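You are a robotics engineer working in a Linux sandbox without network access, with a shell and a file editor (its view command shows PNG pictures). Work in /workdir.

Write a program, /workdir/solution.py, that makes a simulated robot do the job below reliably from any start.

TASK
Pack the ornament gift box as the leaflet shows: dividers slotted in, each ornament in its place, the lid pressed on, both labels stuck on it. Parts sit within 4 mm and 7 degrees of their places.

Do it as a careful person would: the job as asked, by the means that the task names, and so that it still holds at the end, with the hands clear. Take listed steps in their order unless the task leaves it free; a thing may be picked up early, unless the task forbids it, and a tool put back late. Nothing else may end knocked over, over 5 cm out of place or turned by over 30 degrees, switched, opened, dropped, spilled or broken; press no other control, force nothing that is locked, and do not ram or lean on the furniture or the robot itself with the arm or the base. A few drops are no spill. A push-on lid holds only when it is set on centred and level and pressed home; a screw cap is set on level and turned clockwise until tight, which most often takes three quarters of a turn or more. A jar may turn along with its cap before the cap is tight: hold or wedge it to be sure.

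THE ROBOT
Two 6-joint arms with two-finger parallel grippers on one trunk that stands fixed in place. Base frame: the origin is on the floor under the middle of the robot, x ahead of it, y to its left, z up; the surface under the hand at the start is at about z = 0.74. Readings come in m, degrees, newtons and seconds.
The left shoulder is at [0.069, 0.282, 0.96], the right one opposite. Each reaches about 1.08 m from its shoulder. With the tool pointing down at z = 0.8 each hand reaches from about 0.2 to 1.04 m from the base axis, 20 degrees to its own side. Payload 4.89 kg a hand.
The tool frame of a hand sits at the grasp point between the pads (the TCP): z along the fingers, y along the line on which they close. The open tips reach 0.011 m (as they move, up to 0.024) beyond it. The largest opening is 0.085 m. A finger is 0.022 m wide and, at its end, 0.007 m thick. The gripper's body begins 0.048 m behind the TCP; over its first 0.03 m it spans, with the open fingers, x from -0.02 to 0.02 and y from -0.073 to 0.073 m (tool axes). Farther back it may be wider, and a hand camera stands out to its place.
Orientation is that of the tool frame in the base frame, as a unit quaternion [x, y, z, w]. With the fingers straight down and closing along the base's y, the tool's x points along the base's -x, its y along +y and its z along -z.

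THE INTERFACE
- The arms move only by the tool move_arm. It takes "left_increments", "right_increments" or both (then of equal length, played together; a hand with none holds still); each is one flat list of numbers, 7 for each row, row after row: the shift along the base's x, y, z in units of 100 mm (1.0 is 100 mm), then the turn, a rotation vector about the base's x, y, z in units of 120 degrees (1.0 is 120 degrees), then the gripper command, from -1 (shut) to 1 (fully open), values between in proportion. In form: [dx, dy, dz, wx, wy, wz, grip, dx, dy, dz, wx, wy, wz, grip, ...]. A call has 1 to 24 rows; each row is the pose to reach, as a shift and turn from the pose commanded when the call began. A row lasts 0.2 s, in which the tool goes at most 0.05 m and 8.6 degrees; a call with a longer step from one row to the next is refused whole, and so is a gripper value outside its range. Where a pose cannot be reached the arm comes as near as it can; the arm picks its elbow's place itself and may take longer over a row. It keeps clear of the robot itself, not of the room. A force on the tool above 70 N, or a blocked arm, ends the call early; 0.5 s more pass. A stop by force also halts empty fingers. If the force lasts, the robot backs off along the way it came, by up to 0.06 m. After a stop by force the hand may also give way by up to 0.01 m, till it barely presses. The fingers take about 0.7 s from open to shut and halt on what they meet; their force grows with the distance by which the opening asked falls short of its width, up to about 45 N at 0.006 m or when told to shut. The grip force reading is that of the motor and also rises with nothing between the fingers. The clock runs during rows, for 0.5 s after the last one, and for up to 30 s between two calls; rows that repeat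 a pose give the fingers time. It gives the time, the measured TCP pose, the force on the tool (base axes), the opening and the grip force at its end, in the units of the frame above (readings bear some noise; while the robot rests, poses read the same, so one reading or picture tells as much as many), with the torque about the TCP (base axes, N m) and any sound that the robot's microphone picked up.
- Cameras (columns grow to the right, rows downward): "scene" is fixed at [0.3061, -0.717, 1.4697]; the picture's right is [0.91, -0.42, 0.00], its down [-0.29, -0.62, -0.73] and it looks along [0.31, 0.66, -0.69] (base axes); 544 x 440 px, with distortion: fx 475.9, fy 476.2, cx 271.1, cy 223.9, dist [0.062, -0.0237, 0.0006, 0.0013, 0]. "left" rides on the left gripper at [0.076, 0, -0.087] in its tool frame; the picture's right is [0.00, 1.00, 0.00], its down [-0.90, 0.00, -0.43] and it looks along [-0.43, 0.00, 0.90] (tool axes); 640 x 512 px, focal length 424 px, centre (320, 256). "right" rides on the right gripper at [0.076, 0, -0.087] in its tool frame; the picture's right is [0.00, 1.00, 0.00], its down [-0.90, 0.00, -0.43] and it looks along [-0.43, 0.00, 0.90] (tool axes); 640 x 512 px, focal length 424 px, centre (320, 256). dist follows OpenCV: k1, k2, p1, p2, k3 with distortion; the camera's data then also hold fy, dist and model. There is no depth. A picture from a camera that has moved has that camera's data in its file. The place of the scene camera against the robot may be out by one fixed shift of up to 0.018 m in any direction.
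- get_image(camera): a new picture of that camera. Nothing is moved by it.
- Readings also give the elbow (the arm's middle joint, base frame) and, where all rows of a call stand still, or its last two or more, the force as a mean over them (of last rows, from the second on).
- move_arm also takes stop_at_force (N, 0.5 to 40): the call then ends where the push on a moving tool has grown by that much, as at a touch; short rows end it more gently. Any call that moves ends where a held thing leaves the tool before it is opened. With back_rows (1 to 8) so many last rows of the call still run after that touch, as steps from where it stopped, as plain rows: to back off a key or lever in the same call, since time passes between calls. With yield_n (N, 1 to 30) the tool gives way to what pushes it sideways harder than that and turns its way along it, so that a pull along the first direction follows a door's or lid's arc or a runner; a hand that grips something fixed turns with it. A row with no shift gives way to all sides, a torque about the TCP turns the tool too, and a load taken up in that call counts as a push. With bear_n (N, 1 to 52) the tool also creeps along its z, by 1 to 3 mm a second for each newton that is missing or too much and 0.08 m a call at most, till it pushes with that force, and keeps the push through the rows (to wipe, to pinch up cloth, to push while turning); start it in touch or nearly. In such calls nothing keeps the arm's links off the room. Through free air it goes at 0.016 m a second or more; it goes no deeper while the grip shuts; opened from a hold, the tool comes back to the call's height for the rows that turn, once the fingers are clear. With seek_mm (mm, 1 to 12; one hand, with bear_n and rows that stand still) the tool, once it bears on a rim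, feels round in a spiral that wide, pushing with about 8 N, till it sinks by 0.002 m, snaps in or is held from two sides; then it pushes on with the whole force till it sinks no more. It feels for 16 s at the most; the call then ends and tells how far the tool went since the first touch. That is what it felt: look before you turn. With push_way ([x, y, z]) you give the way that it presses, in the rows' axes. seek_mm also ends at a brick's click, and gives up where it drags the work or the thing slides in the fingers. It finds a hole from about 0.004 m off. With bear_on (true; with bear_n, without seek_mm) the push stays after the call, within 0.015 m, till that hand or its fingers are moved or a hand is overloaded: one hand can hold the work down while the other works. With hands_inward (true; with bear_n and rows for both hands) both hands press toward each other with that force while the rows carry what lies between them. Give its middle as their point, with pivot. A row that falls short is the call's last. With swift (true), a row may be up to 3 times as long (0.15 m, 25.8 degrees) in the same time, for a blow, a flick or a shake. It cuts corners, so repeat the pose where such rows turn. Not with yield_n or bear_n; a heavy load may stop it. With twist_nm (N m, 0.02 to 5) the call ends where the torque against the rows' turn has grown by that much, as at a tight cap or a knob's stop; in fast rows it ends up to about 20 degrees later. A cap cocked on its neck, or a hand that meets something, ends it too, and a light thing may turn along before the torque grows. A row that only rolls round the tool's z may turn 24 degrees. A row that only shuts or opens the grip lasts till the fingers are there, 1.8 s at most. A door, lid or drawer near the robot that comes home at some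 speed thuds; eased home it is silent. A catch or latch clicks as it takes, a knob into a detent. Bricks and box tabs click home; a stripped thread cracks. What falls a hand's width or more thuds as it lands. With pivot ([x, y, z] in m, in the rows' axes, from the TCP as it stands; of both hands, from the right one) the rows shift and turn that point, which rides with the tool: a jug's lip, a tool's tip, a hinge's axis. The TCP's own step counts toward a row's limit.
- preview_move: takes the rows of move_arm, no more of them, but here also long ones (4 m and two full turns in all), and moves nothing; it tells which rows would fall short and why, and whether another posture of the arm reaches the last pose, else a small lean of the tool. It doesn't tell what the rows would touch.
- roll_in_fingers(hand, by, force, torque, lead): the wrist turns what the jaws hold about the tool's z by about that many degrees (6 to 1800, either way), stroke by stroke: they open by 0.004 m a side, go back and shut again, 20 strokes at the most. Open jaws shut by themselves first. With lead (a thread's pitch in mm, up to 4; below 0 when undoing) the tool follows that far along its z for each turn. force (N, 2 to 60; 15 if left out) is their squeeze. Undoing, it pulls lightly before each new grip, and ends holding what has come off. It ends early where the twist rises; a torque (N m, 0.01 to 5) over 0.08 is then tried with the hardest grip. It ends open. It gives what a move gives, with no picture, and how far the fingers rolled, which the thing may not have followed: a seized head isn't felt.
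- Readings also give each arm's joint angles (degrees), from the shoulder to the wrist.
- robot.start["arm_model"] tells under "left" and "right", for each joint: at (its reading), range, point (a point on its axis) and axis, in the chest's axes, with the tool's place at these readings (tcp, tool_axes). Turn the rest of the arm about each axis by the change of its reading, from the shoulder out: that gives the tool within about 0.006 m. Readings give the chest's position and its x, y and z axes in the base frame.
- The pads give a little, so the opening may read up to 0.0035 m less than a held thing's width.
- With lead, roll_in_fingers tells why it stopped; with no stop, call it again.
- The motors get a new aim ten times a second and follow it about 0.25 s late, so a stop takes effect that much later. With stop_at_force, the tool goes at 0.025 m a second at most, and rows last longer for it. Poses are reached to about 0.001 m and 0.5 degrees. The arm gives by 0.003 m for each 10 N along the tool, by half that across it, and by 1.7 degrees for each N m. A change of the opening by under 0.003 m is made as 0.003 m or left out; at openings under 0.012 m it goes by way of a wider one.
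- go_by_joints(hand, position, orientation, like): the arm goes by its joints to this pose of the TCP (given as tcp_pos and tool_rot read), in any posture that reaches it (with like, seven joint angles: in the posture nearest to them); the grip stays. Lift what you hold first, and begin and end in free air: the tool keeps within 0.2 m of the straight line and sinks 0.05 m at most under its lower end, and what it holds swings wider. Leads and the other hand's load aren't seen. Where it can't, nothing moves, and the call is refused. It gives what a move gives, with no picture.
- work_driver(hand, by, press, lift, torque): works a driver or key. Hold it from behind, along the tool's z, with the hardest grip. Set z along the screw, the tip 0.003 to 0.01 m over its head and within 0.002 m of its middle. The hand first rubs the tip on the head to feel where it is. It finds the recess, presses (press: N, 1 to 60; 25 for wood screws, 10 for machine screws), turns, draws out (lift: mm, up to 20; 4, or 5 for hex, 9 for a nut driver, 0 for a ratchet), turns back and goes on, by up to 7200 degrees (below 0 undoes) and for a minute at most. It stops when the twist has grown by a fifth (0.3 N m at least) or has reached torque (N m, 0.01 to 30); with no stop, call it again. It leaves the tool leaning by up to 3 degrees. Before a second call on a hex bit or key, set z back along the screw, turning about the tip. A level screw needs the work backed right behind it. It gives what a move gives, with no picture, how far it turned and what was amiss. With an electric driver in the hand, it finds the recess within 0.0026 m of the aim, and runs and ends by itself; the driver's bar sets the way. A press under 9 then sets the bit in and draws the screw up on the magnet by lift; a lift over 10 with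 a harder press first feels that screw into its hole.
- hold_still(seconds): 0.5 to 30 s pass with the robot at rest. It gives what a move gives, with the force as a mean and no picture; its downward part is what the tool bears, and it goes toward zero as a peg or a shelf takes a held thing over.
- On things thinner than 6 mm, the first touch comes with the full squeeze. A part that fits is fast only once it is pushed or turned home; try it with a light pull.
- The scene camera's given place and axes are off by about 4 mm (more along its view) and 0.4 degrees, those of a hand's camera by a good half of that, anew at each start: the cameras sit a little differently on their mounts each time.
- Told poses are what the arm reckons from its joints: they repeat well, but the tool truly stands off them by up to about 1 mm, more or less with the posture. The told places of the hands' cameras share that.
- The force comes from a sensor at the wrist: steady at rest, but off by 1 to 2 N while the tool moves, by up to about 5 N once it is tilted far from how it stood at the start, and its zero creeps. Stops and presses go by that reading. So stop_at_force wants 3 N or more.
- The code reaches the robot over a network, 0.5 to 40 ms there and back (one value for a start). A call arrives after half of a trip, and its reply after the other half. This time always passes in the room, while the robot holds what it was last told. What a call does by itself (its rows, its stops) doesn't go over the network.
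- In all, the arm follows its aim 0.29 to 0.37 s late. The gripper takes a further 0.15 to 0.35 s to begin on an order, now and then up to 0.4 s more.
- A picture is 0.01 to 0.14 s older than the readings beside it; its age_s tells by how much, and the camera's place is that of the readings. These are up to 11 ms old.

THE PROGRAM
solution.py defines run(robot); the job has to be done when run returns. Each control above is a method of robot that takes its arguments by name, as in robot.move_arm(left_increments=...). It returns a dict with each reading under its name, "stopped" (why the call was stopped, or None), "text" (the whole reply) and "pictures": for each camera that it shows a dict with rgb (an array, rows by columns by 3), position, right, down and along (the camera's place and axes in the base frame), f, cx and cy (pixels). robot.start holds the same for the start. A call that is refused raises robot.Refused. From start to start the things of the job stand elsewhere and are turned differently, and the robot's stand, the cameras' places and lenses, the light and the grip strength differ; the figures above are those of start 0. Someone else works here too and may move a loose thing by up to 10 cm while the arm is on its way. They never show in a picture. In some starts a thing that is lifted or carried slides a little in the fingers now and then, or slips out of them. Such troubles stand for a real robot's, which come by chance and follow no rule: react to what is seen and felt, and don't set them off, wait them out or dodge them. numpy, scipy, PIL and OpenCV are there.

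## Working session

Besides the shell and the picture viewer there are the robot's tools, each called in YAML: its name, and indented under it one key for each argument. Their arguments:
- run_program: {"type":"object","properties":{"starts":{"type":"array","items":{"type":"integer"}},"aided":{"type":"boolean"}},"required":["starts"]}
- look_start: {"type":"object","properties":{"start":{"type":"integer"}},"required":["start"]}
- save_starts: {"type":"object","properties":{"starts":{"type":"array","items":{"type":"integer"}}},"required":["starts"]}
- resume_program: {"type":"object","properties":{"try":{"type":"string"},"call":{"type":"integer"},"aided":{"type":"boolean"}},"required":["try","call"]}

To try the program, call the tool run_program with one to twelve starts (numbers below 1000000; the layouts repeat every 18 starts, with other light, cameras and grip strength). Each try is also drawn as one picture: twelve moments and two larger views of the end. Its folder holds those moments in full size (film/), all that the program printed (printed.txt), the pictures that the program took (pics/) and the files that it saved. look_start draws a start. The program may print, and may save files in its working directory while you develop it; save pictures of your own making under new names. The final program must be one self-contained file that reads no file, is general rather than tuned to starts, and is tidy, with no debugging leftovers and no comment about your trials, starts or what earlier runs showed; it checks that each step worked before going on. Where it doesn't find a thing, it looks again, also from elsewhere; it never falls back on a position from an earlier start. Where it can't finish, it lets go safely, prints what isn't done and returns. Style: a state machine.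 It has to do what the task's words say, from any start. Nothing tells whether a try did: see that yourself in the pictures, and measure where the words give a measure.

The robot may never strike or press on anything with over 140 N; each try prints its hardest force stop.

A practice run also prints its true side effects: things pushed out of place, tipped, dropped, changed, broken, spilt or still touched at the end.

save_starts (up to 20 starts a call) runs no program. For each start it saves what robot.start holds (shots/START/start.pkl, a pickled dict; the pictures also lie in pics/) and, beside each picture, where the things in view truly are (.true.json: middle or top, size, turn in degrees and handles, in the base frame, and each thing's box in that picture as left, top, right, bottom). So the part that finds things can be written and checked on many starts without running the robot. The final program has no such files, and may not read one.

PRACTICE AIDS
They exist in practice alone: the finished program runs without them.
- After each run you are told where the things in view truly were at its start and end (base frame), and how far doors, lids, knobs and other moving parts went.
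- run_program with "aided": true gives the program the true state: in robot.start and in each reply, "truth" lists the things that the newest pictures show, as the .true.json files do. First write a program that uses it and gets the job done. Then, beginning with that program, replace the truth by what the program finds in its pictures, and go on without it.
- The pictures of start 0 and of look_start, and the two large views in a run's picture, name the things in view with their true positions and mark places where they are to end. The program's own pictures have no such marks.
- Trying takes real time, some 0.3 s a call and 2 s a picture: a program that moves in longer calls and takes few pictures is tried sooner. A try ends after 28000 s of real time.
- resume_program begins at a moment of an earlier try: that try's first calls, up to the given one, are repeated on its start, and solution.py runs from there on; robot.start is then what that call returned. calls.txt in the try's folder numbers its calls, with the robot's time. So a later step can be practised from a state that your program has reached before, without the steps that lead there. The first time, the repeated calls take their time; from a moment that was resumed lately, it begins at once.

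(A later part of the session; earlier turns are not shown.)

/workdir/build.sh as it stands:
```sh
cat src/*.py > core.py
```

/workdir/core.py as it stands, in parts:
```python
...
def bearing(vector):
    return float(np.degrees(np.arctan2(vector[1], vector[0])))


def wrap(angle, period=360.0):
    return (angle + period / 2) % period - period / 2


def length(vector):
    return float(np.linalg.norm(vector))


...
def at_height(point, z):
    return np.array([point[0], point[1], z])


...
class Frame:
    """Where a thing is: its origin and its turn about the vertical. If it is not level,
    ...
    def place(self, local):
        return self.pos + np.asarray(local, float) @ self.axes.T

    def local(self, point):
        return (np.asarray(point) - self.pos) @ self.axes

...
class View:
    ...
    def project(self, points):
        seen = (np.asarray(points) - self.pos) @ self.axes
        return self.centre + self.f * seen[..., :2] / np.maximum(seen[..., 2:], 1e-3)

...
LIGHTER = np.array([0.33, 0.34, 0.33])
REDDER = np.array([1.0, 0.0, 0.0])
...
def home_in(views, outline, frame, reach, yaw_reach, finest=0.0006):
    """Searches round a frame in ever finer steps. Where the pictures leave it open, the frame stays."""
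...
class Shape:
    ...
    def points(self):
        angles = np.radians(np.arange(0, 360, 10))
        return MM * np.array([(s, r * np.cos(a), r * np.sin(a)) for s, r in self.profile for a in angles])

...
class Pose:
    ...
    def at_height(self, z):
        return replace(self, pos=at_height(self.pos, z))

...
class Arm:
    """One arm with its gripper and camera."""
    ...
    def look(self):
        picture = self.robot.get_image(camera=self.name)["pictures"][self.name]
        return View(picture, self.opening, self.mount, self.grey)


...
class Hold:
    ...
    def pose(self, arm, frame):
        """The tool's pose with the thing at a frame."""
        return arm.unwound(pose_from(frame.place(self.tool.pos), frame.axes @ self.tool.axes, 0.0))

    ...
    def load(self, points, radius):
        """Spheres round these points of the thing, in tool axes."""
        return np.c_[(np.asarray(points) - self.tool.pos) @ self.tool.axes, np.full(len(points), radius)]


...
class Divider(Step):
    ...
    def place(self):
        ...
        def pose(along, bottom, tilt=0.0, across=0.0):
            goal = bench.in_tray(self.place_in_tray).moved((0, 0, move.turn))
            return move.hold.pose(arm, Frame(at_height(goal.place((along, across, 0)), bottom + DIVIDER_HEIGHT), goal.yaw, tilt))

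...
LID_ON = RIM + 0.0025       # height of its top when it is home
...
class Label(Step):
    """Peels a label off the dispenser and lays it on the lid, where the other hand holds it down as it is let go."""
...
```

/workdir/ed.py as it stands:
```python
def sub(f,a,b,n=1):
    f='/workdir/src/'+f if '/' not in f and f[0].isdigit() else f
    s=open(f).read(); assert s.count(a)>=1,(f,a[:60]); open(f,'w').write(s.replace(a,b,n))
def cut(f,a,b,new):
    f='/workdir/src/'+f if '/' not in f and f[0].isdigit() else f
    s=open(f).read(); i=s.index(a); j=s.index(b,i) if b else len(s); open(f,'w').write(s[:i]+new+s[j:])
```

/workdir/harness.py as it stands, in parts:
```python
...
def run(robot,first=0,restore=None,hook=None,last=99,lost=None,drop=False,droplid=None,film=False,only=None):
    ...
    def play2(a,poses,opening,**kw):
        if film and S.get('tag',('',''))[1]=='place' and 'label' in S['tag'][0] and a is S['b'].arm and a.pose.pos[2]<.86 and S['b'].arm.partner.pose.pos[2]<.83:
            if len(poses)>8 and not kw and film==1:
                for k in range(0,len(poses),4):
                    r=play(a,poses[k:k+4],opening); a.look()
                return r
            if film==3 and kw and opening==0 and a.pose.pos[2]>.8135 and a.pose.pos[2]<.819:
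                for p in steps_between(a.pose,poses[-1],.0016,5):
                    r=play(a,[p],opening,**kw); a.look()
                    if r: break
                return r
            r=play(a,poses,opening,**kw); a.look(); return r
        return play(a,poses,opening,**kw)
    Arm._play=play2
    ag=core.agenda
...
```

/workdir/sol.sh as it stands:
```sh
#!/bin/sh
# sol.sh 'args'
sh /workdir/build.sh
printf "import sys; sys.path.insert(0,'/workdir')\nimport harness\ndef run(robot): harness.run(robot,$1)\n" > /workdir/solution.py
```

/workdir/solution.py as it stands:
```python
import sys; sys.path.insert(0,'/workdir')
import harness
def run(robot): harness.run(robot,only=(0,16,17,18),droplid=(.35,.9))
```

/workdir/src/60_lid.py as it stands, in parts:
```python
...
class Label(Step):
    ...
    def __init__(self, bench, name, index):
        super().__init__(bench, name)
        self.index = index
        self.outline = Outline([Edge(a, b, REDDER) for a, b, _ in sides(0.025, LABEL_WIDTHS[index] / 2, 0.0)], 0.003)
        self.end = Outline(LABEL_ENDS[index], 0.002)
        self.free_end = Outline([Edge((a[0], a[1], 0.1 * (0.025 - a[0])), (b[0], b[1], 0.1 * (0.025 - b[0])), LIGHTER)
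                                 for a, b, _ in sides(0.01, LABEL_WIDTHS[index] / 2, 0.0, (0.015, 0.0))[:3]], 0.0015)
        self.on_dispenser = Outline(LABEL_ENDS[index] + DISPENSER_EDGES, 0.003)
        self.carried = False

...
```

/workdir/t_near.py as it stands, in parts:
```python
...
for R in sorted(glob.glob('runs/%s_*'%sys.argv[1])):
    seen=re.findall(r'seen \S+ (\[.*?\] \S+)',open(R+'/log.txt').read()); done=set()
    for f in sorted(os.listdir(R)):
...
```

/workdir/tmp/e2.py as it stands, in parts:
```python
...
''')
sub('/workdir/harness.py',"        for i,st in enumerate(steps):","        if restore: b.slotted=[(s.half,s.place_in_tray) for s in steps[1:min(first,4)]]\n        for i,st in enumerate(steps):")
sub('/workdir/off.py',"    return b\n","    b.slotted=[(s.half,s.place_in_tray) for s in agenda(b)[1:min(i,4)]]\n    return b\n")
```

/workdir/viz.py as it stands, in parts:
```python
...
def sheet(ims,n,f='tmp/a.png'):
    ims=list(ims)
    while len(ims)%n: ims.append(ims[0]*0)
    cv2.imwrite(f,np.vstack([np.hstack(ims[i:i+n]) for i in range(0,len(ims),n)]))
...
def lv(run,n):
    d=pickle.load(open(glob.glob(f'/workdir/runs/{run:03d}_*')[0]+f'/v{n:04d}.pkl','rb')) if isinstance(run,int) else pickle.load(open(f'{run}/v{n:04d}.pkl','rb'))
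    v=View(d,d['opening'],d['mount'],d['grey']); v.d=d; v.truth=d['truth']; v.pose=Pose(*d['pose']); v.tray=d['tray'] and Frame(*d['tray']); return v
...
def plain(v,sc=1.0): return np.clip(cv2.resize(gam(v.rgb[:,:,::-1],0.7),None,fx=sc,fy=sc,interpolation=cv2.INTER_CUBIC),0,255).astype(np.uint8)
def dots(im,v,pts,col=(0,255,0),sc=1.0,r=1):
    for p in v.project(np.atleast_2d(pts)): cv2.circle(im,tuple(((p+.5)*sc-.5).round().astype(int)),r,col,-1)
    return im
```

```bash
cd /workdir && for s in 8 5 15 32 29 16; do echo == $s; grep -E "LAB|seen|label:|lid|!" runs/073_start$s/log.txt | cut -c1-120 | grep -v "^#\|Frame"; done; cat > t_lay.py <<'E'
from viz import *
import os,sys,glob,re
ims=[]; cue=eval(sys.argv[2]) if len(sys.argv)>2 else None
for R in sorted(glob.glob('runs/%s*'%sys.argv[1])):
    seen=re.findall(r'seen \S+ (\[.*?\] \S+)',open(R+'/log.txt').read())
    for f in sorted(os.listdir(R)):
        if f[0]=='v' and f.endswith('pkl'):
            d=pickle.load(open(R+'/'+f,'rb'))
            if 'label' in d['tag'][0] and d['tag'][1]=='place' and d['pose'][0][2]<.83:
                v=lv(R,int(f[1:5])); i=int('caution' in d['tag'][0]); st=Label(None,'',i); O=st.free_end
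                if cue is not None: O.cues=O.cues*0+cue
                lid=Frame(at_height(v.tray.pos,LID_ON),v.tray.yaw+180*(abs(wrap(bearing(v.pose.lean)-v.tray.yaw))>90)); g=Frame(lid.place((*st.PLACES[i],0)),lid.yaw)
                s,L=home_in([v],O,g,.007,8.,.0004)
                print(R[10:],f[1:5],i,'%.2f'%s,(g.local(L.pos)[:2]*1000).round(1),'%.1f'%(L.yaw-g.yaw),seen[i:i+1])
                c=v.project(g.place((.008,0,0))).astype(int); im=dots(dots(plain(v,2.),v,L.place(O.points),sc=2.),v,g.place(O.points[::3]),(255,0,0),sc=2.)
                im=np.pad(im,((200,200),(200,200),(0,0)))[2*c[1]+200-110:2*c[1]+200+110,2*c[0]+200-125:2*c[0]+200+125].copy(); cv2.putText(im,R[14:]+' '+f[2:5],(5,15),0,.5,(0,255,255)); ims.append(im)
sheet(ims[:30],6)
E
python3 t_lay.py 073
```

```text
== 8
   find>pick @40 cpu 1 lid [ 796.6 -329.3  770. ] y66 p0.0 r0.0
the lid: test drop
   find>pick @84 cpu 3 lid [ 728.  -150.6  802. ] y29 p-7.6 r11.9
   check>done @163 cpu 0 seen 0.82 [5.3 2.9 0. ] -7.2 trayerr [-0.5  0.4 -0.3]
   check>done @210 cpu 0 seen 0.75 [-0.3 -0.8  0. ] 0.0 trayerr [-0.   0.8 -0.3]
== 5
   find>pick @40 cpu 1 lid [ 968.2 -417.5  770. ] y-37 p0.0 r0.0
the lid: test drop
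   find>pick @84 cpu 3 lid [ 722.9 -125.8  813.3] y-50 p1.2 r-0.5
   check>done @156 cpu 0 seen 0.64 [ 1.  -2.8  0. ] 0.0 trayerr [ 1.4 -0.3  0.4]
   check>done @207 cpu 0 seen 0.70 [ 5.6 -0.8  0. ] 0.0 trayerr [ 1.8 -1.2  0.1]
== 15
   check>check @30 cpu 10 [0. 0. 0. 0. 0. 0.] [0. 0. 0. 0. 0. 0.] lid None trayerr [-0.2  1.3 -0.2]
   find>pick @63 cpu 1 lid [ 768.7 -406.9  770. ] y8 p0.0 r0.0
the lid: test drop
   find>pick @107 cpu 3 lid [ 594.1 -215.1  812.1] y-15 p-0.2 r0.1
   check>done @183 cpu 0 seen 0.55 [4.8 0.3 0. ] 0.0 trayerr [-0.3  1.4  0.4]
   check>done @232 cpu 0 seen 0.78 [4.4 1.  0. ] 0.0 trayerr [-0.1  1.9  0.2]
== 32
   find>pick @40 cpu 1 lid [ 815.1 -351.   770. ] y88 p0.0 r0.0
the lid: test drop
   find>pick @65 cpu 3 lid [ 752.1 -180.4  794.8] y85 p0.0 r17.1
   check>done @143 cpu 0 seen 0.76 [-0.9 -0.6  0. ] 0.0 trayerr [-1.6 -0.8  0.2]
   check>done @187 cpu 0 seen 0.61 [-1.1  0.1  0. ] 1.7 trayerr [-2.3 -0.7  0.2]
== 29
   find>pick @40 cpu 1 lid [ 666.9 -329.   770. ] y82 p0.0 r0.0
the lid: test drop
   find>pick @64 cpu 3 lid [ 552.2 -183.9  804.2] y-55 p10.5 r-9.2
   check>done @141 cpu 0 seen 0.74 [-1.5 -1.6  0. ] 0.0 trayerr [-1.6 -0.5  0.5]
   check>done @189 cpu 0 seen 0.78 [-1.5 -1.6  0. ] 0.0 trayerr [-0.9 -0.5  0.5]
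== 16
   find>pick @40 cpu 1 lid [ 679.4 -175.7  770. ] y85 p0.0 r0.0
the lid: test drop
   find>pick @64 cpu 2 lid [451.   -1.5 805.1] y-21 p10.4 r9.8
   check>done @137 cpu 0 seen 0.69 [-3.7  1.2  0. ] 0.0 trayerr [0.7 1.3 0.3]
   check>done @188 cpu 0 seen 0.82 [-3.5 -0.4  0. ] 1.7 trayerr [0.1 0.2 0.4]
tart15 0154 0 0.46 [-0.2  2.7] -3.8 ['[4.8 0.3 0. ] 0.0']
tart15 0158 0 0.50 [ 0.1 -1.4] 1.5 ['[4.8 0.3 0. ] 0.0']
tart15 0203 1 0.77 [1.1 1.2] -0.1 ['[4.4 1.  0. ] 0.0']
tart15 0207 1 0.78 [-0.1 -0.6] 0.1 ['[4.4 1.  0. ] 0.0']
tart16 0111 0 0.39 [-3.1  5.9] -5.4 ['[-3.7  1.2  0. ] 0.0']
tart16 0158 1 0.71 [-3.7  1.5] -1.6 ['[-3.5 -0.4  0. ] 1.7']
tart16 0162 1 0.73 [0. 0.] 0.0 ['[-3.5 -0.4  0. ] 1.7']
tart29 0116 0 0.42 [-3.   2.5] 2.5 ['[-1.5 -1.6  0. ] 0.0']
tart29 0164 1 0.75 [-0.3 -1.2] -0.8 ['[-1.5 -1.6  0. ] 0.0']
tart32 0118 0 0.62 [-0.5 -0.2] 0.0 ['[-0.9 -0.6  0. ] 0.0']
tart32 0162 1 0.77 [-1.   0.8] 0.8 ['[-1.1  0.1  0. ] 1.7']
tart5 0131 0 0.43 [-1.1  1.8] 2.5 ['[ 1.  -2.8  0. ] 0.0']
tart5 0176 1 0.75 [ 1.7 -0.3] 0.0 ['[ 5.6 -0.8  0. ] 0.0']
tart5 0180 1 0.76 [0.2 0.3] 0.8 ['[ 5.6 -0.8  0. ] 0.0']
tart8 0130 0 0.47 [-2.9  2.6] 6.2 ['[5.3 2.9 0. ] -7.2']
tart8 0134 0 0.53 [ 0.4 -5.1] 1.5 ['[5.3 2.9 0. ] -7.2']
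tart8 0138 0 0.56 [0. 0.] 0.0 ['[5.3 2.9 0. ] -7.2']
tart8 0183 1 0.73 [ 0. -0.] -0.8 ['[-0.3 -0.8  0. ] 0.0']
```

View /workdir/tmp/a.png

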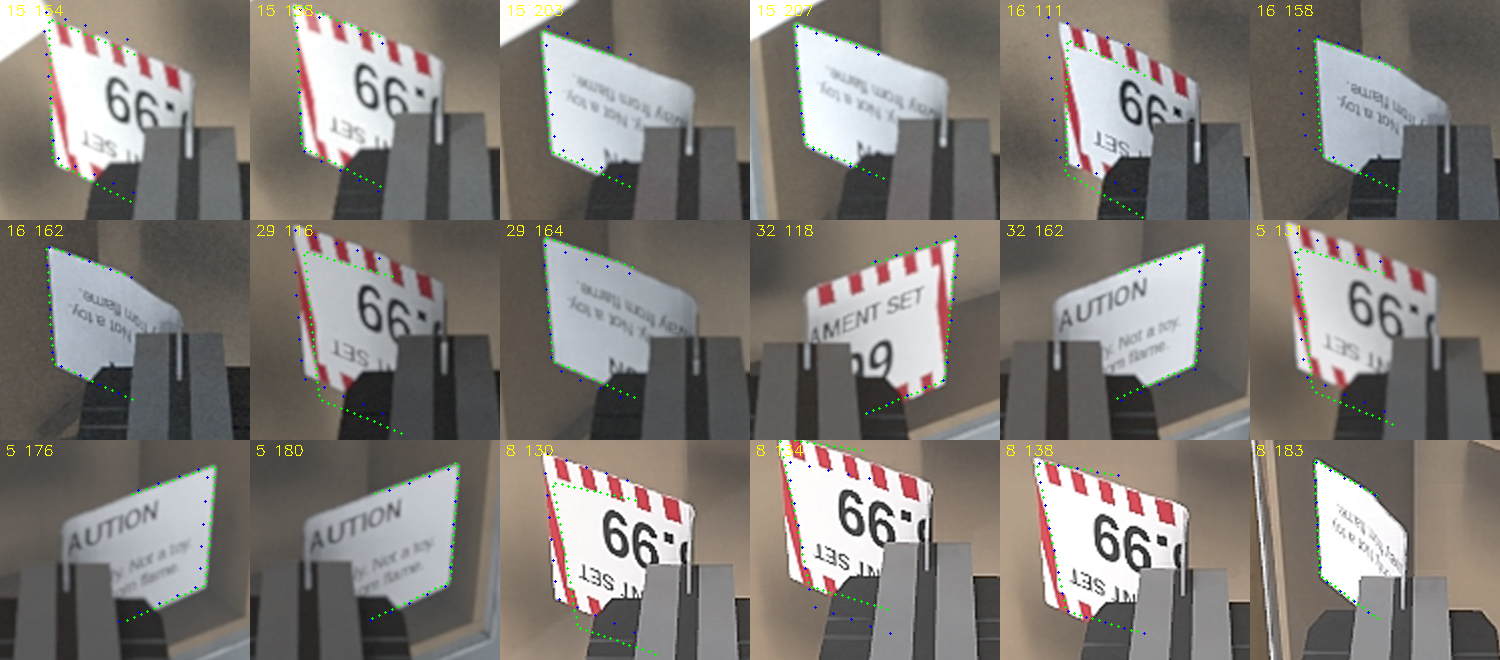

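```bash
cd /workdir; python3 - <<'E'
from ed import *
sub('src/60_lid.py',"0.1 * (0.025 - b[0])), LIGHTER)","0.1 * (0.025 - b[0])), REDDER)")
s=open('harness.py').read()
a=s.index("        if film and S.get('tag'"); b=s.index("        return play(a,poses,opening,**kw)\n    Arm._play")
s=s[:a]+"""        if film and S.get('tag',('',''))[1]=='place' and 'label' in S['tag'][0] and a.pose.pos[2]<.83 and a.partner.pose.pos[2]<.86:
            r=play(a,poses,opening,**kw); (a if bool(length(a.pose.lean)) and not a is S['b'].arm else a.partner).look(); return r
"""+s[b:]
open('harness.py','w').write(s)
E
grep "^#1[78]" runs/073_start{15,16,5}/log.txt; sh sol.sh "first=17,restore='/workdir/runs/073_start15/state17.pkl',film=1"
```

```text
runs/073_start15/log.txt:#17 the price label  @131 t=270
runs/073_start15/log.txt:#18 the caution label  @183 t=379
runs/073_start16/log.txt:#17 the price label  @88 t=180
runs/073_start16/log.txt:#18 the caution label  @137 t=286
runs/073_start5/log.txt:#17 the price label  @108 t=213
runs/073_start5/log.txt:#18 the caution label  @156 t=312
```

resume_program:
  try: "073_start15"
  call: 131

```text
start 15: the program ran to its end; ended at 470 s after 106 calls; force stops 0; side effects: none; picture: runs/074_start15/film.png
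truly, at the start (base frame, m): large kraft tray middle [0.439, -0.077, 0.762], turned -38.0 degrees; long divider middle [0.659, -0.115, 0.764], turned -108.0 degrees; short divider middle [0.691, -0.126, 0.764], turned -108.0 degrees; short divider middle [0.724, -0.136, 0.764], turned -108.0 degrees; red bauble middle [0.832, 0.32, 0.76], turned -126.0 degrees; red bauble middle [0.717, 0.253, 0.764], turned -145.0 degrees; gold bauble middle [0.642, 0.077, 0.76], turned 90.0 degrees; gold bauble middle [0.475, 0.136, 0.764], turned 177.0 degrees; red yarn ball middle [0.422, 0.118, 0.756], turned -95.0 degrees; red yarn ball middle [0.494, 0.358, 0.76], turned -119.0 degrees; gilded pine cone middle [0.623, 0.32, 0.759], turned 180.0 degrees; gilded pine cone middle [0.623, 0.2, 0.759], turned 0.0 degrees; berry sprig middle [0.679, 0.396, 0.757], turned -125.0 degrees; cinnamon bundle middle [0.832, 0.26, 0.752], turned -177.0 degrees; berry sprig middle [0.3, 0.274, 0.754], turned -3.0 degrees; cinnamon bundle middle [0.682, 0.15, 0.756], turned 5.0 degrees
truly, at the end (base frame, m): large kraft tray middle [0.42, -0.019, 0.762], turned -38.0 degrees; long divider middle [0.659, -0.115, 0.764], turned -108.0 degrees; short divider middle [0.691, -0.126, 0.764], turned -108.0 degrees; short divider middle [0.724, -0.136, 0.764], turned -108.0 degrees; red bauble middle [0.832, 0.32, 0.76], turned -126.0 degrees; red bauble middle [0.717, 0.253, 0.764], turned -145.0 degrees; gold bauble middle [0.642, 0.077, 0.76], turned 90.0 degrees; gold bauble middle [0.475, 0.136, 0.764], turned 177.0 degrees; red yarn ball middle [0.422, 0.118, 0.756], turned -95.0 degrees; red yarn ball middle [0.494, 0.358, 0.76], turned -119.0 degrees; gilded pine cone middle [0.623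, 0.32, 0.759], turned 180.0 degrees; gilded pine cone middle [0.623, 0.2, 0.759], turned 0.0 degrees; berry sprig middle [0.679, 0.396, 0.757], turned -125.0 degrees; cinnamon bundle middle [0.832, 0.26, 0.752], turned -177.0 degrees; berry sprig middle [0.3, 0.274, 0.754], turned -3.0 degrees; cinnamon bundle middle [0.682, 0.15, 0.756], turned 5.0 degrees
The box is packed.
calls 237 pics 26 t 469.7
```

```bash
cd /workdir && grep -E "seen|label:|!" runs/074_start15/log.txt; cat > t_film5.py <<'E'
from viz import *
import os,sys,glob
R='runs/'+sys.argv[1]; ims=[]
for f in sorted(os.listdir(R)):
    if f[0]=='v' and f.endswith('pkl'):
        v=lv(R,int(f[1:5])); d=v.d
        if 'label' in d['tag'][0] and d['tag'][1]=='place' and d['pose'][0][2]<.86:
            i=int('caution' in d['tag'][0]); st=Label(None,'',i)
            g=min((Frame(Frame(at_height(v.tray.pos,LID_ON),v.tray.yaw+t).place((*st.PLACES[i],0)),v.tray.yaw+t) for t in (0,180)),key=lambda g:length(g.pos-v.pose.pos))
            c=v.project(g.place((.008,0,0))).astype(int); im=dots(plain(v,2.),v,g.place(st.outline.points),(0,255,0),sc=2.)
            im=np.pad(im,((200,200),(200,200),(0,0)))[2*c[1]+200-130:2*c[1]+200+110,2*c[0]+200-150:2*c[0]+200+150].copy(); cv2.putText(im,'%s w%.0f z%.1f'%(f[2:5],d['opening']*1000,d['pose'][0][2]*1000),(5,15),0,.5,(0,255,255)); ims.append(im)
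sheet(ims[:20],5)
E
python3 t_film5.py 074_start15; awk '/price label place/,/price label check/' runs/074_start15/moves.txt | cut -c1-125 | sed -n 5,16p
```

```text
   check>done @185 cpu 0 seen 0.59 [-1.1 -0.9  0. ] 0.0
   check>done @236 cpu 0 seen 0.76 [-0.7  1.3  0. ] 0.0
152 r t309 [510.4 -25.7 846.1] F [-0.9  0.8 -0.3] T [ -80. -130.  -50.] w 0.4 rows 3 stop None 
153 r t313 [523.8 -35.8 816.6] F [-1.1  0.4 -0.6] T [ -40. -110.  -60.] w 0.4 rows 17 stop None 
155 l t317 [462.2  11.3 850.4] F [ 1.1  2.5 -0.6] T [-350.  120. -270.] w 0.0 rows 12 stop None 
156 l t320 [482.7  -4.2 819.9] F [ 1.5  2.1 -0.6] T [-310.  170. -260.] w 0.0 rows 9 stop None 
157 l t323 [483.1  -4.  806.7] F [1.8 2.2 1.3] T [-360.  140. -310.] w 0.0 rows 11 stop 8 stopped in row 11 (left hand): the 
159 l t325 [482.5  -4.1 805.6] F [ 0.6  3.2 13.7] T [-400.   60. -300.] w 0.0 rows 9 stop None 
161 r t327 [523.7 -35.8 817.1] F [-1.   0.6 -0.7] T [ -30. -120.  -70.] w 14.1 rows 2 stop None 
163 r t330 [535.3 -45.4 842.8] F [-0.8  1.4 -1.1] T [-130.  -70.  -30.] w 14.1 rows 11 stop None 
165 l t332 [482.6  -4.  818.5] F [ 1.3  2.5 -1. ] T [-380.  100. -290.] w 0.0 rows 7 stop None 
167 l t333 [462.6  11.8 848.5] F [ 1.5  2.1 -1. ] T [-320.  120. -270.] w 0.0 rows 5 stop None 
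169 l t336 [ 399.6  350.  1079.2] F [-0.4  0.2 -0.3] T [-40. -60.   0.] w 0.0 rows 12 stop None 
170 r t339 [505.4 -22.4 837.6] F [-0.5  0.3  0.2] T [-60. -70.  10.] w 32.8 rows 8 stop None 
```

View /workdir/tmp/a.png

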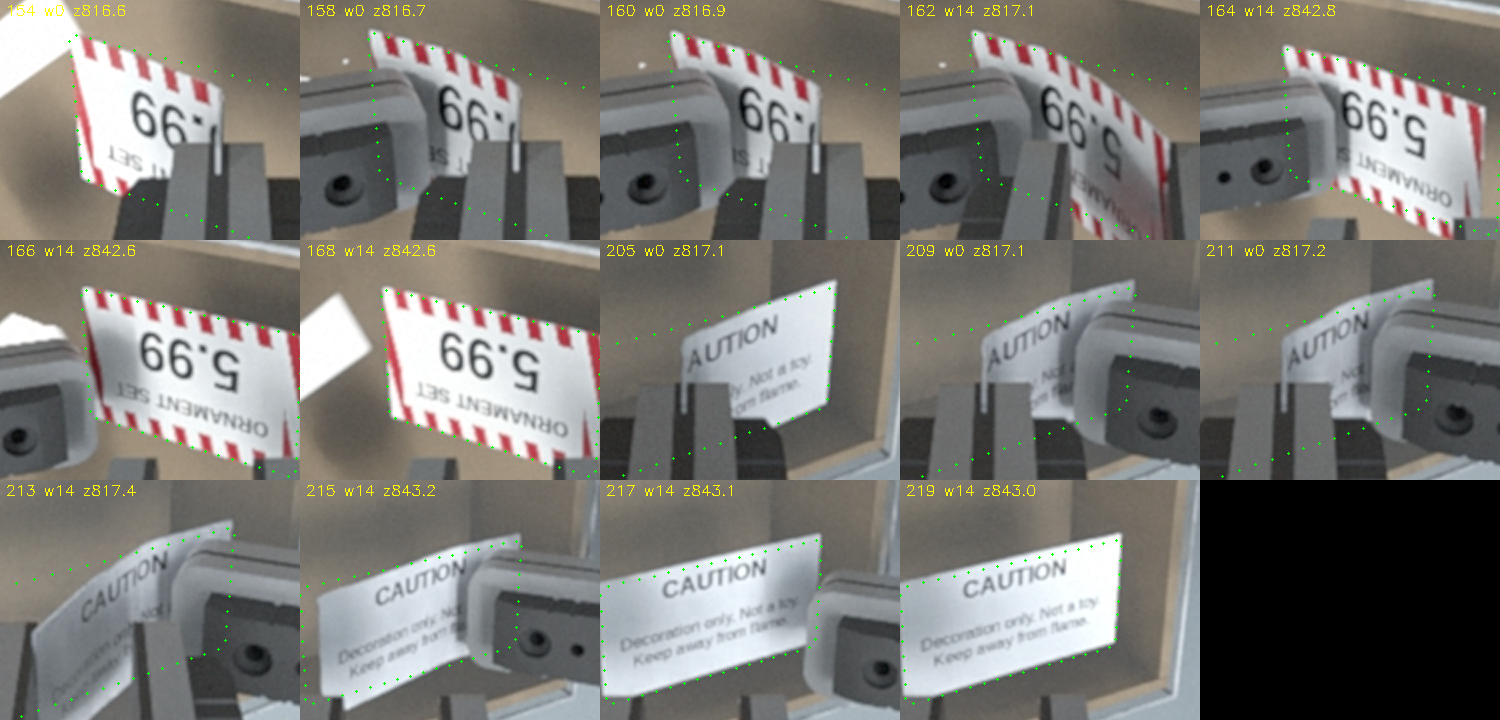

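```bash
cd /workdir && sh sol.sh "only=(0,16,17,18),film=1"; cat > t_film6.py <<'E'
from viz import *
import os,sys,glob,re
for R in sorted(glob.glob('runs/%s*'%sys.argv[1])):
  seen=re.findall(r'seen \S+ (\[.*?\] \S+)',open(R+'/log.txt').read()); O={0:'',1:''}
  for f in sorted(os.listdir(R)):
    if f[0]=='v' and f.endswith('pkl'):
        d=pickle.load(open(R+'/'+f,'rb'))
        if 'label' in d['tag'][0] and d['tag'][1]=='place' and d['pose'][0][2]<.85:
            v=lv(R,int(f[1:5])); i=int('caution' in d['tag'][0]); st=Label(None,'',i)
            g=min((Frame(Frame(at_height(v.tray.pos,LID_ON),v.tray.yaw+t).place((*st.PLACES[i],0)),v.tray.yaw+t) for t in (0,180)),key=lambda g:length(g.pos-v.pose.pos))
            s,L=home_in([v],st.free_end,g,.008,6.,.0004); e=g.local(L.place((.025,0,0)))*1000
            O[i]+=' %s:%.1f,%.1f%s'%(f[2:5] if not O[i] else 'w%.0f'%(d['opening']*1000),e[0]-25,e[1],'?' if s<.3 else '')
  for i in (0,1): print(R[10:],O[i],seen[i:i+1])
E
```

```text
(no output)
```

run_program:
  starts: [5,16,15,8]

```text
start 5: the program ran to its end; ended at 368 s after 181 calls; force stops 0; side effects: none; picture: runs/075_start5/film.png
truly, at the start (base frame, m): large kraft tray middle [0.637, -0.036, 0.762], turned 127.0 degrees; long divider middle [0.893, -0.009, 0.764], turned -87.0 degrees; short divider middle [0.927, -0.008, 0.764], turned -87.0 degrees; short divider middle [0.961, -0.006, 0.764], turned -87.0 degrees; red bauble middle [0.562, 0.324, 0.76], turned 161.0 degrees; red bauble middle [0.641, 0.254, 0.76], turned -29.0 degrees; gold bauble middle [0.687, 0.143, 0.764], turned 26.0 degrees; gold bauble middle [0.807, 0.116, 0.76], turned 96.0 degrees; red yarn ball middle [0.701, 0.41, 0.756], turned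 -96.0 degrees; red yarn ball middle [0.803, 0.25, 0.76], turned -25.0 degrees; gilded pine cone middle [0.824, 0.315, 0.759], turned 179.0 degrees; gilded pine cone middle [0.822, 0.195, 0.759], turned -1.0 degrees; berry sprig middle [1.027, 0.331, 0.754], turned -158.0 degrees; cinnamon bundle middle [0.794, 0.458, 0.752], turned -140.0 degrees; berry sprig middle [0.823, -0.094, 0.754], turned 157.0 degrees; cinnamon bundle middle [0.919, 0.284, 0.756], turned -152.0 degrees
truly, at the end (base frame, m): large kraft tray middle [0.642, -0.048, 0.762], turned 129.0 degrees; long divider middle [0.893, -0.009, 0.764], turned -87.0 degrees; short divider middle [0.927, -0.008, 0.764], turned -87.0 degrees; short divider middle [0.961, -0.006, 0.764], turned -87.0 degrees; red bauble middle [0.562, 0.324, 0.76], turned 161.0 degrees; red bauble middle [0.641, 0.254, 0.76], turned -29.0 degrees; gold bauble middle [0.687, 0.143, 0.764], turned 26.0 degrees; gold bauble middle [0.807, 0.116, 0.76], turned 96.0 degrees; red yarn ball middle [0.701, 0.41, 0.756], turned -96.0 degrees; red yarn ball middle [0.803, 0.25, 0.76], turned -25.0 degrees; gilded pine cone middle [0.824, 0.315, 0.759], turned 179.0 degrees; gilded pine cone middle [0.822, 0.195, 0.759], turned -1.0 degrees; berry sprig middle [1.027, 0.331, 0.754], turned -158.0 degrees; cinnamon bundle middle [0.794, 0.458, 0.752], turned -140.0 degrees; berry sprig middle [0.823, -0.094, 0.754], turned 157.0 degrees; cinnamon bundle middle [0.919, 0.284, 0.756], turned -152.0 degrees
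Not done: the caution label (it seems to be 5 mm and 0 degrees off its place)
calls 181 pics 48 t 368.4

start 16: the program ran to its end; ended at 382 s after 182 calls; force stops 0; side effects: none; picture: runs/075_start16/film.png
truly, at the start (base frame, m): large kraft tray middle [0.394, 0.053, 0.762], turned -7.0 degrees; long divider middle [0.697, 0.093, 0.764], turned -89.0 degrees; short divider middle [0.731, 0.094, 0.764], turned -89.0 degrees; short divider middle [0.765, 0.095, 0.764], turned -89.0 degrees; red bauble middle [0.53, 0.471, 0.764], turned 17.0 degrees; red bauble middle [0.605, 0.204, 0.76], turned -4.0 degrees; gold bauble middle [0.622, 0.507, 0.76], turned 92.0 degrees; gold bauble middle [0.415, 0.396, 0.76], turned 83.0 degrees; red yarn ball middle [0.377, 0.518, 0.756], turned -66.0 degrees; red yarn ball middle [0.407, 0.261, 0.756], turned -101.0 degrees; gilded pine cone middle [0.628, 0.427, 0.759], turned -179.0 degrees; gilded pine cone middle [0.63, 0.307, 0.759], turned 1.0 degrees; berry sprig middle [0.606, 0.049, 0.754], turned 46.0 degrees; cinnamon bundle middle [0.761, 0.515, 0.755], turned -151.0 degrees; berry sprig middle [0.741, 0.345, 0.758], turned 12.0 degrees; cinnamon bundle middle [0.879, 0.399, 0.752], turned -89.0 degrees
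truly, at the end (base frame, m): large kraft tray middle [0.397, 0.055, 0.762], turned -8.0 degrees; red bauble middle [0.605, 0.204, 0.76], turned -4.0 degrees; red yarn ball middle [0.407, 0.261, 0.756], turned -101.0 degrees; berry sprig middle [0.606, 0.049, 0.754], turned 46.0 degrees; striped price label middle [0.472, 0.099, 0.786], turned 176.0 degrees; plain caution label middle [0.335, 0.114, 0.786], turned 172.0 degrees; clear rosette lid middle [0.397, 0.055, 0.781], turned -8.0 degrees; stock card middle [0.621, 0.367, 0.744], turned -89.0 degrees; label dispenser middle [0.516, -0.204, 0.76], turned -81.0 degrees
The box is packed.
calls 182 pics 48 t 382.1

start 15: the program ran to its end; ended at 314 s after 148 calls; force stops 0; side effects: gb caution is still touched; picture: runs/075_start15/film.png
truly, at the start (base frame, m): large kraft tray middle [0.439, -0.077, 0.762], turned -38.0 degrees; long divider middle [0.659, -0.115, 0.764], turned -108.0 degrees; short divider middle [0.691, -0.126, 0.764], turned -108.0 degrees; short divider middle [0.724, -0.136, 0.764], turned -108.0 degrees; red bauble middle [0.832, 0.32, 0.76], turned -126.0 degrees; red bauble middle [0.717, 0.253, 0.764], turned -145.0 degrees; gold bauble middle [0.642, 0.077, 0.76], turned 90.0 degrees; gold bauble middle [0.475, 0.136, 0.764], turned 177.0 degrees; red yarn ball middle [0.422, 0.118, 0.756], turned -95.0 degrees; red yarn ball middle [0.494, 0.358, 0.76], turned -119.0 degrees; gilded pine cone middle [0.623, 0.32, 0.759], turned 180.0 degrees; gilded pine cone middle [0.623, 0.2, 0.759], turned 0.0 degrees; berry sprig middle [0.679, 0.396, 0.757], turned -125.0 degrees; cinnamon bundle middle [0.832, 0.26, 0.752], turned -177.0 degrees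; berry sprig middle [0.3, 0.274, 0.754], turned -3.0 degrees; cinnamon bundle middle [0.682, 0.15, 0.756], turned 5.0 degrees
truly, at the end (base frame, m): large kraft tray middle [0.436, -0.074, 0.762], turned -38.0 degrees; long divider middle [0.659, -0.115, 0.764], turned -108.0 degrees; short divider middle [0.691, -0.126, 0.764], turned -108.0 degrees; short divider middle [0.724, -0.136, 0.764], turned -108.0 degrees; red bauble middle [0.832, 0.32, 0.76], turned -126.0 degrees; red bauble middle [0.717, 0.253, 0.764], turned -145.0 degrees; gold bauble middle [0.642, 0.077, 0.76], turned 90.0 degrees; gold bauble middle [0.475, 0.136, 0.764], turned 177.0 degrees; red yarn ball middle [0.422, 0.118, 0.756], turned -95.0 degrees; red yarn ball middle [0.494, 0.358, 0.76], turned -119.0 degrees; gilded pine cone middle [0.623, 0.32, 0.759], turned 180.0 degrees; gilded pine cone middle [0.623, 0.2, 0.759], turned 0.0 degrees; berry sprig middle [0.679, 0.396, 0.757], turned -125.0 degrees; cinnamon bundle middle [0.832, 0.26, 0.752], turned -177.0 degrees; berry sprig middle [0.3, 0.274, 0.754], turned -3.0 degrees; cinnamon bundle middle [0.682, 0.15, 0.756], turned 5.0 degrees
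Not done: the caution label (the right arm has no free way)
calls 148 pics 40 t 314.2

start 8: the program ran to its end; ended at 350 s after 172 calls; force stops 0; side effects: none; picture: runs/075_start8/film.png
truly, at the start (base frame, m): large kraft tray middle [0.662, -0.011, 0.762], turned 5.0 degrees; long divider middle [0.829, -0.058, 0.764], turned -79.0 degrees; short divider middle [0.862, -0.052, 0.764], turned -79.0 degrees; short divider middle [0.896, -0.045, 0.764], turned -79.0 degrees; red bauble middle [0.995, 0.304, 0.76], turned -84.0 degrees; red bauble middle [0.746, 0.421, 0.76], turned -143.0 degrees; gold bauble middle [0.46, 0.214, 0.76], turned 66.0 degrees; gold bauble middle [0.592, 0.231, 0.76], turned 51.0 degrees; red yarn ball middle [0.892, 0.118, 0.756], turned -155.0 degrees; red yarn ball middle [0.488, 0.34, 0.756], turned -113.0 degrees; gilded pine cone middle [0.773, 0.32, 0.759], turned 180.0 degrees; gilded pine cone middle [0.773, 0.2, 0.759], turned 0.0 degrees; berry sprig middle [0.828, 0.324, 0.758], turned 0.0 degrees; cinnamon bundle middle [1.004, 0.39, 0.752], turned 144.0 degrees; berry sprig middle [0.573, 0.432, 0.754], turned -12.0 degrees; cinnamon bundle middle [0.917, 0.214, 0.756], turned 178.0 degrees
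truly, at the end (base frame, m): large kraft tray middle [0.664, -0.01, 0.762], turned 5.0 degrees; long divider middle [0.829, -0.058, 0.764], turned -79.0 degrees; short divider middle [0.862, -0.052, 0.764], turned -79.0 degrees; short divider middle [0.896, -0.045, 0.764], turned -79.0 degrees; red bauble middle [0.995, 0.304, 0.76], turned -84.0 degrees; red bauble middle [0.746, 0.421, 0.76], turned -143.0 degrees; gold bauble middle [0.46, 0.214, 0.76], turned 66.0 degrees; gold bauble middle [0.592, 0.231, 0.76], turned 51.0 degrees; red yarn ball middle [0.892, 0.118, 0.756], turned -155.0 degrees; red yarn ball middle [0.488, 0.34, 0.756], turned -113.0 degrees; gilded pine cone middle [0.773, 0.32, 0.759], turned 180.0 degrees; gilded pine cone middle [0.773, 0.2, 0.759], turned 0.0 degrees; berry sprig middle [0.828, 0.324, 0.758], turned 0.0 degrees; cinnamon bundle middle [1.004, 0.39, 0.752], turned 144.0 degrees; berry sprig middle [0.573, 0.432, 0.754], turned -12.0 degrees; cinnamon bundle middle [0.917, 0.214, 0.756], turned 178.0 degrees
The box is packed.
calls 172 pics 46 t 350.0
```

```bash
cd /workdir; python3 t_film6.py 075; grep -E "label:|!" runs/075_start15/log.txt | sort | uniq -c; python3 t_film5.py 075_start5;  awk '/caution label place/,/caution label check/' runs/075_start5/moves.txt | cut -c1-125 | sed -n 5,36p
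```

```text
tart15  087:0.5,1.5 w0:-0.0,-0.4 w0:-1.6,-0.4 w0:-2.4,-0.2 w14:-1.6,-0.5 w14:-3.1,-0.4 w14:-3.2,0.0 w14:-0.2,-0.9 ['[-0.7 -0.5  0. ] 1.2']
tart15  142:2.1,3.5 []
tart16  088:-3.4,0.3 w0:-0.4,-0.1 w0:-7.7,-0.9 w0:-7.4,-0.7 w14:-2.0,-0.7 w14:-7.4,-0.8 w14:-9.2,0.0 w14:-1.1,-0.7 ['[ 0.2 -1.7  0. ] 3.4']
tart16  145:-1.5,1.6 w0:-0.0,0.0 w0:-1.6,-0.4 w0:-5.8,-1.1 w14:-0.7,-1.8 w14:-7.2,-0.4 w14:-0.3,-1.0 w14:-0.3,-0.5 ['[2.1 2.8 0. ] 0.0']
tart5  088:1.5,-2.1 w0:0.2,0.4 w0:-1.1,0.7 w0:-1.8,0.7 w14:-5.1,-0.4 w14:-2.5,1.0 w14:-2.5,0.9 w14:0.7,0.2 ['[0. 0. 0.] 1.7']
tart5  145:1.7,-0.8 w0:0.6,0.5 w0:-1.3,0.3 w0:-2.0,0.2 w14:-1.2,0.5 w14:-3.0,0.1 w14:-1.2,0.5 w14:-0.4,0.9 ['[ 4.8 -0.7  0. ] 0.0']
tart8  087:0.4,-0.8 w0:-1.9,0.0 w0:-4.1,-1.0 w14:-0.1,-0.9 w14:-4.9,-0.9 w14:-2.3,0.9 w14:0.4,-0.5 ['[-0.9 -0.8  0. ] 0.0']
tart8  138:0.5,-0.8 w0:-0.2,-1.4 w0:-0.8,-0.6 w14:-1.2,-1.0 w14:-0.9,-0.9 w14:-0.1,-1.3 w14:-0.1,-0.9 ['[-0.1 -0.8  0. ] 0.0']
      1 the caution label: the right arm fell short
      5 the caution label: the right arm has no free way
143 r t297 [640.7  38.1 845.9] F [ 1.1 -0.7 -0.5] T [100. 180.  50.] w 0.4 rows 3 stop None 
144 r t301 [651.3  25.9 816.7] F [ 0.3 -0.4  0.5] T [-10.   0.   0.] w 0.4 rows 17 stop None 
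146 r t306 [640.8  38.  865.3] F [ 0.3  0.1 -1.2] T [10. 30. 20.] w 0.4 rows 22 stop None 
147 r t307 [641.1  36.5 846.7] F [ 0.6 -0.6 -0.5] T [ 70.  80. -10.] w 0.4 rows 3 stop None 
148 r t311 [651.2  24.  816.3] F [ 0.8 -0.5 -0.1] T [30. 80. 20.] w 0.4 rows 17 stop None 
150 l t316 [602.4  85.3 849.6] F [ 0.2 -1.  -0.4] T [ 50. -30.  20.] w 0.0 rows 12 stop None 
151 l t318 [618.5  65.6 818.9] F [ 0.2 -0.9 -0.7] T [ 20. -60.  10.] w 0.0 rows 9 stop None 
152 l t321 [618.5  65.5 807. ] F [ 0.2 -1.6  1.4] T [ 30. -90.  50.] w 0.0 rows 11 stop 8 stopped in row 11 (left hand): the 
154 l t323 [618.3  65.9 806.1] F [-0.9 -1.2 13.5] T [ -70. -100.   30.] w 0.0 rows 9 stop None 
156 r t325 [651.1  23.8 816.9] F [ 0.9 -0.3 -0.7] T [ 50. 150.  20.] w 14.0 rows 2 stop None 
158 r t328 [660.4  12.3 842.5] F [ 0.7 -0.3 -1.2] T [ 70. 120.  10.] w 14.0 rows 12 stop None 
160 l t330 [618.5  65.7 818.8] F [ 0.3 -1.3 -1.3] T [ 20. -80.  20.] w 0.0 rows 7 stop None 
162 l t331 [602.5  85.  849.6] F [ 0.4 -1.  -0.7] T [ 50. -40.   0.] w 0.0 rows 5 stop None 
164 l t334 [ 399.4  349.7 1079.4] F [ 0.  -0.5 -0.1] T [ 70. -10.   0.] w 0.0 rows 12 stop None 
165 r t336 [636.8  42.7 837.5] F [0.3 0.3 0.1] T [-30.  40.   0.] w 32.8 rows 7 stop None 
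166 r t338 [636.9  43.1 817.5] F [-0.3 -0.2 -0.1] T [ 50. -40.  10.] w 32.8 rows 5 stop None 
167 r t340 [637.1  43.3 809.6] F [0.2 0.3 1.4] T [10. 40. 20.] w 32.8 rows 11 stop 8 stopped in row 8 (right hand): the force
168 r t343 [637.2  43.3 809.3] F [-2.1 -1.6 13.1] T [-60. 150.   0.] w 33.2 rows 9 stop None 
169 r t344 [636.8  43.  816.9] F [ 0.   0.3 -0.3] T [-20.  20. -20.] w 32.8 rows 5 stop None 
170 r t346 [637.   42.7 818.4] F [ 0.   0.6 -1.2] T [-60.  10. -20.] w 16.0 rows 5 stop None 
171 r t348 [636.7  42.6 810.7] F [0.8 0.2 1. ] T [-10.  90.  30.] w 16.0 rows 11 stop 8 stopped in row 8 (right hand): the fo
172 r t350 [636.8  42.7 810.4] F [-2.  -1.7 12.4] T [-30. 170.  10.] w 16.0 rows 9 stop None 
173 r t352 [636.8  42.5 818. ] F [ 0.6  0.1 -0.1] T [ 10. 100. -10.] w 16.0 rows 5 stop None 
174 r t354 [636.8  42.6 818. ] F [ 0.7  0.2 -0.3] T [-10. 110. -10.] w 0.0 rows 5 stop None 
175 r t356 [636.7  42.7 810.3] F [0.6 0.4 0.8] T [-20.  60.  20.] w 0.0 rows 11 stop 8 stopped in row 9 (right hand): the for
176 r t358 [636.8  42.8 810.1] F [-2.3 -1.5 12.4] T [-70. 130. -10.] w 0.0 rows 9 stop None 
177 r t360 [637.   42.8 817.7] F [ 0.1  0.3 -0.3] T [-40.  30.   0.] w 0.0 rows 5 stop None 
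178 r t361 [636.9  43.3 879.5] F [ 0.8  0.  -0.5] T [ 30. 110.   0.] w 0.0 rows 3 stop None 
-- the caution label check
```

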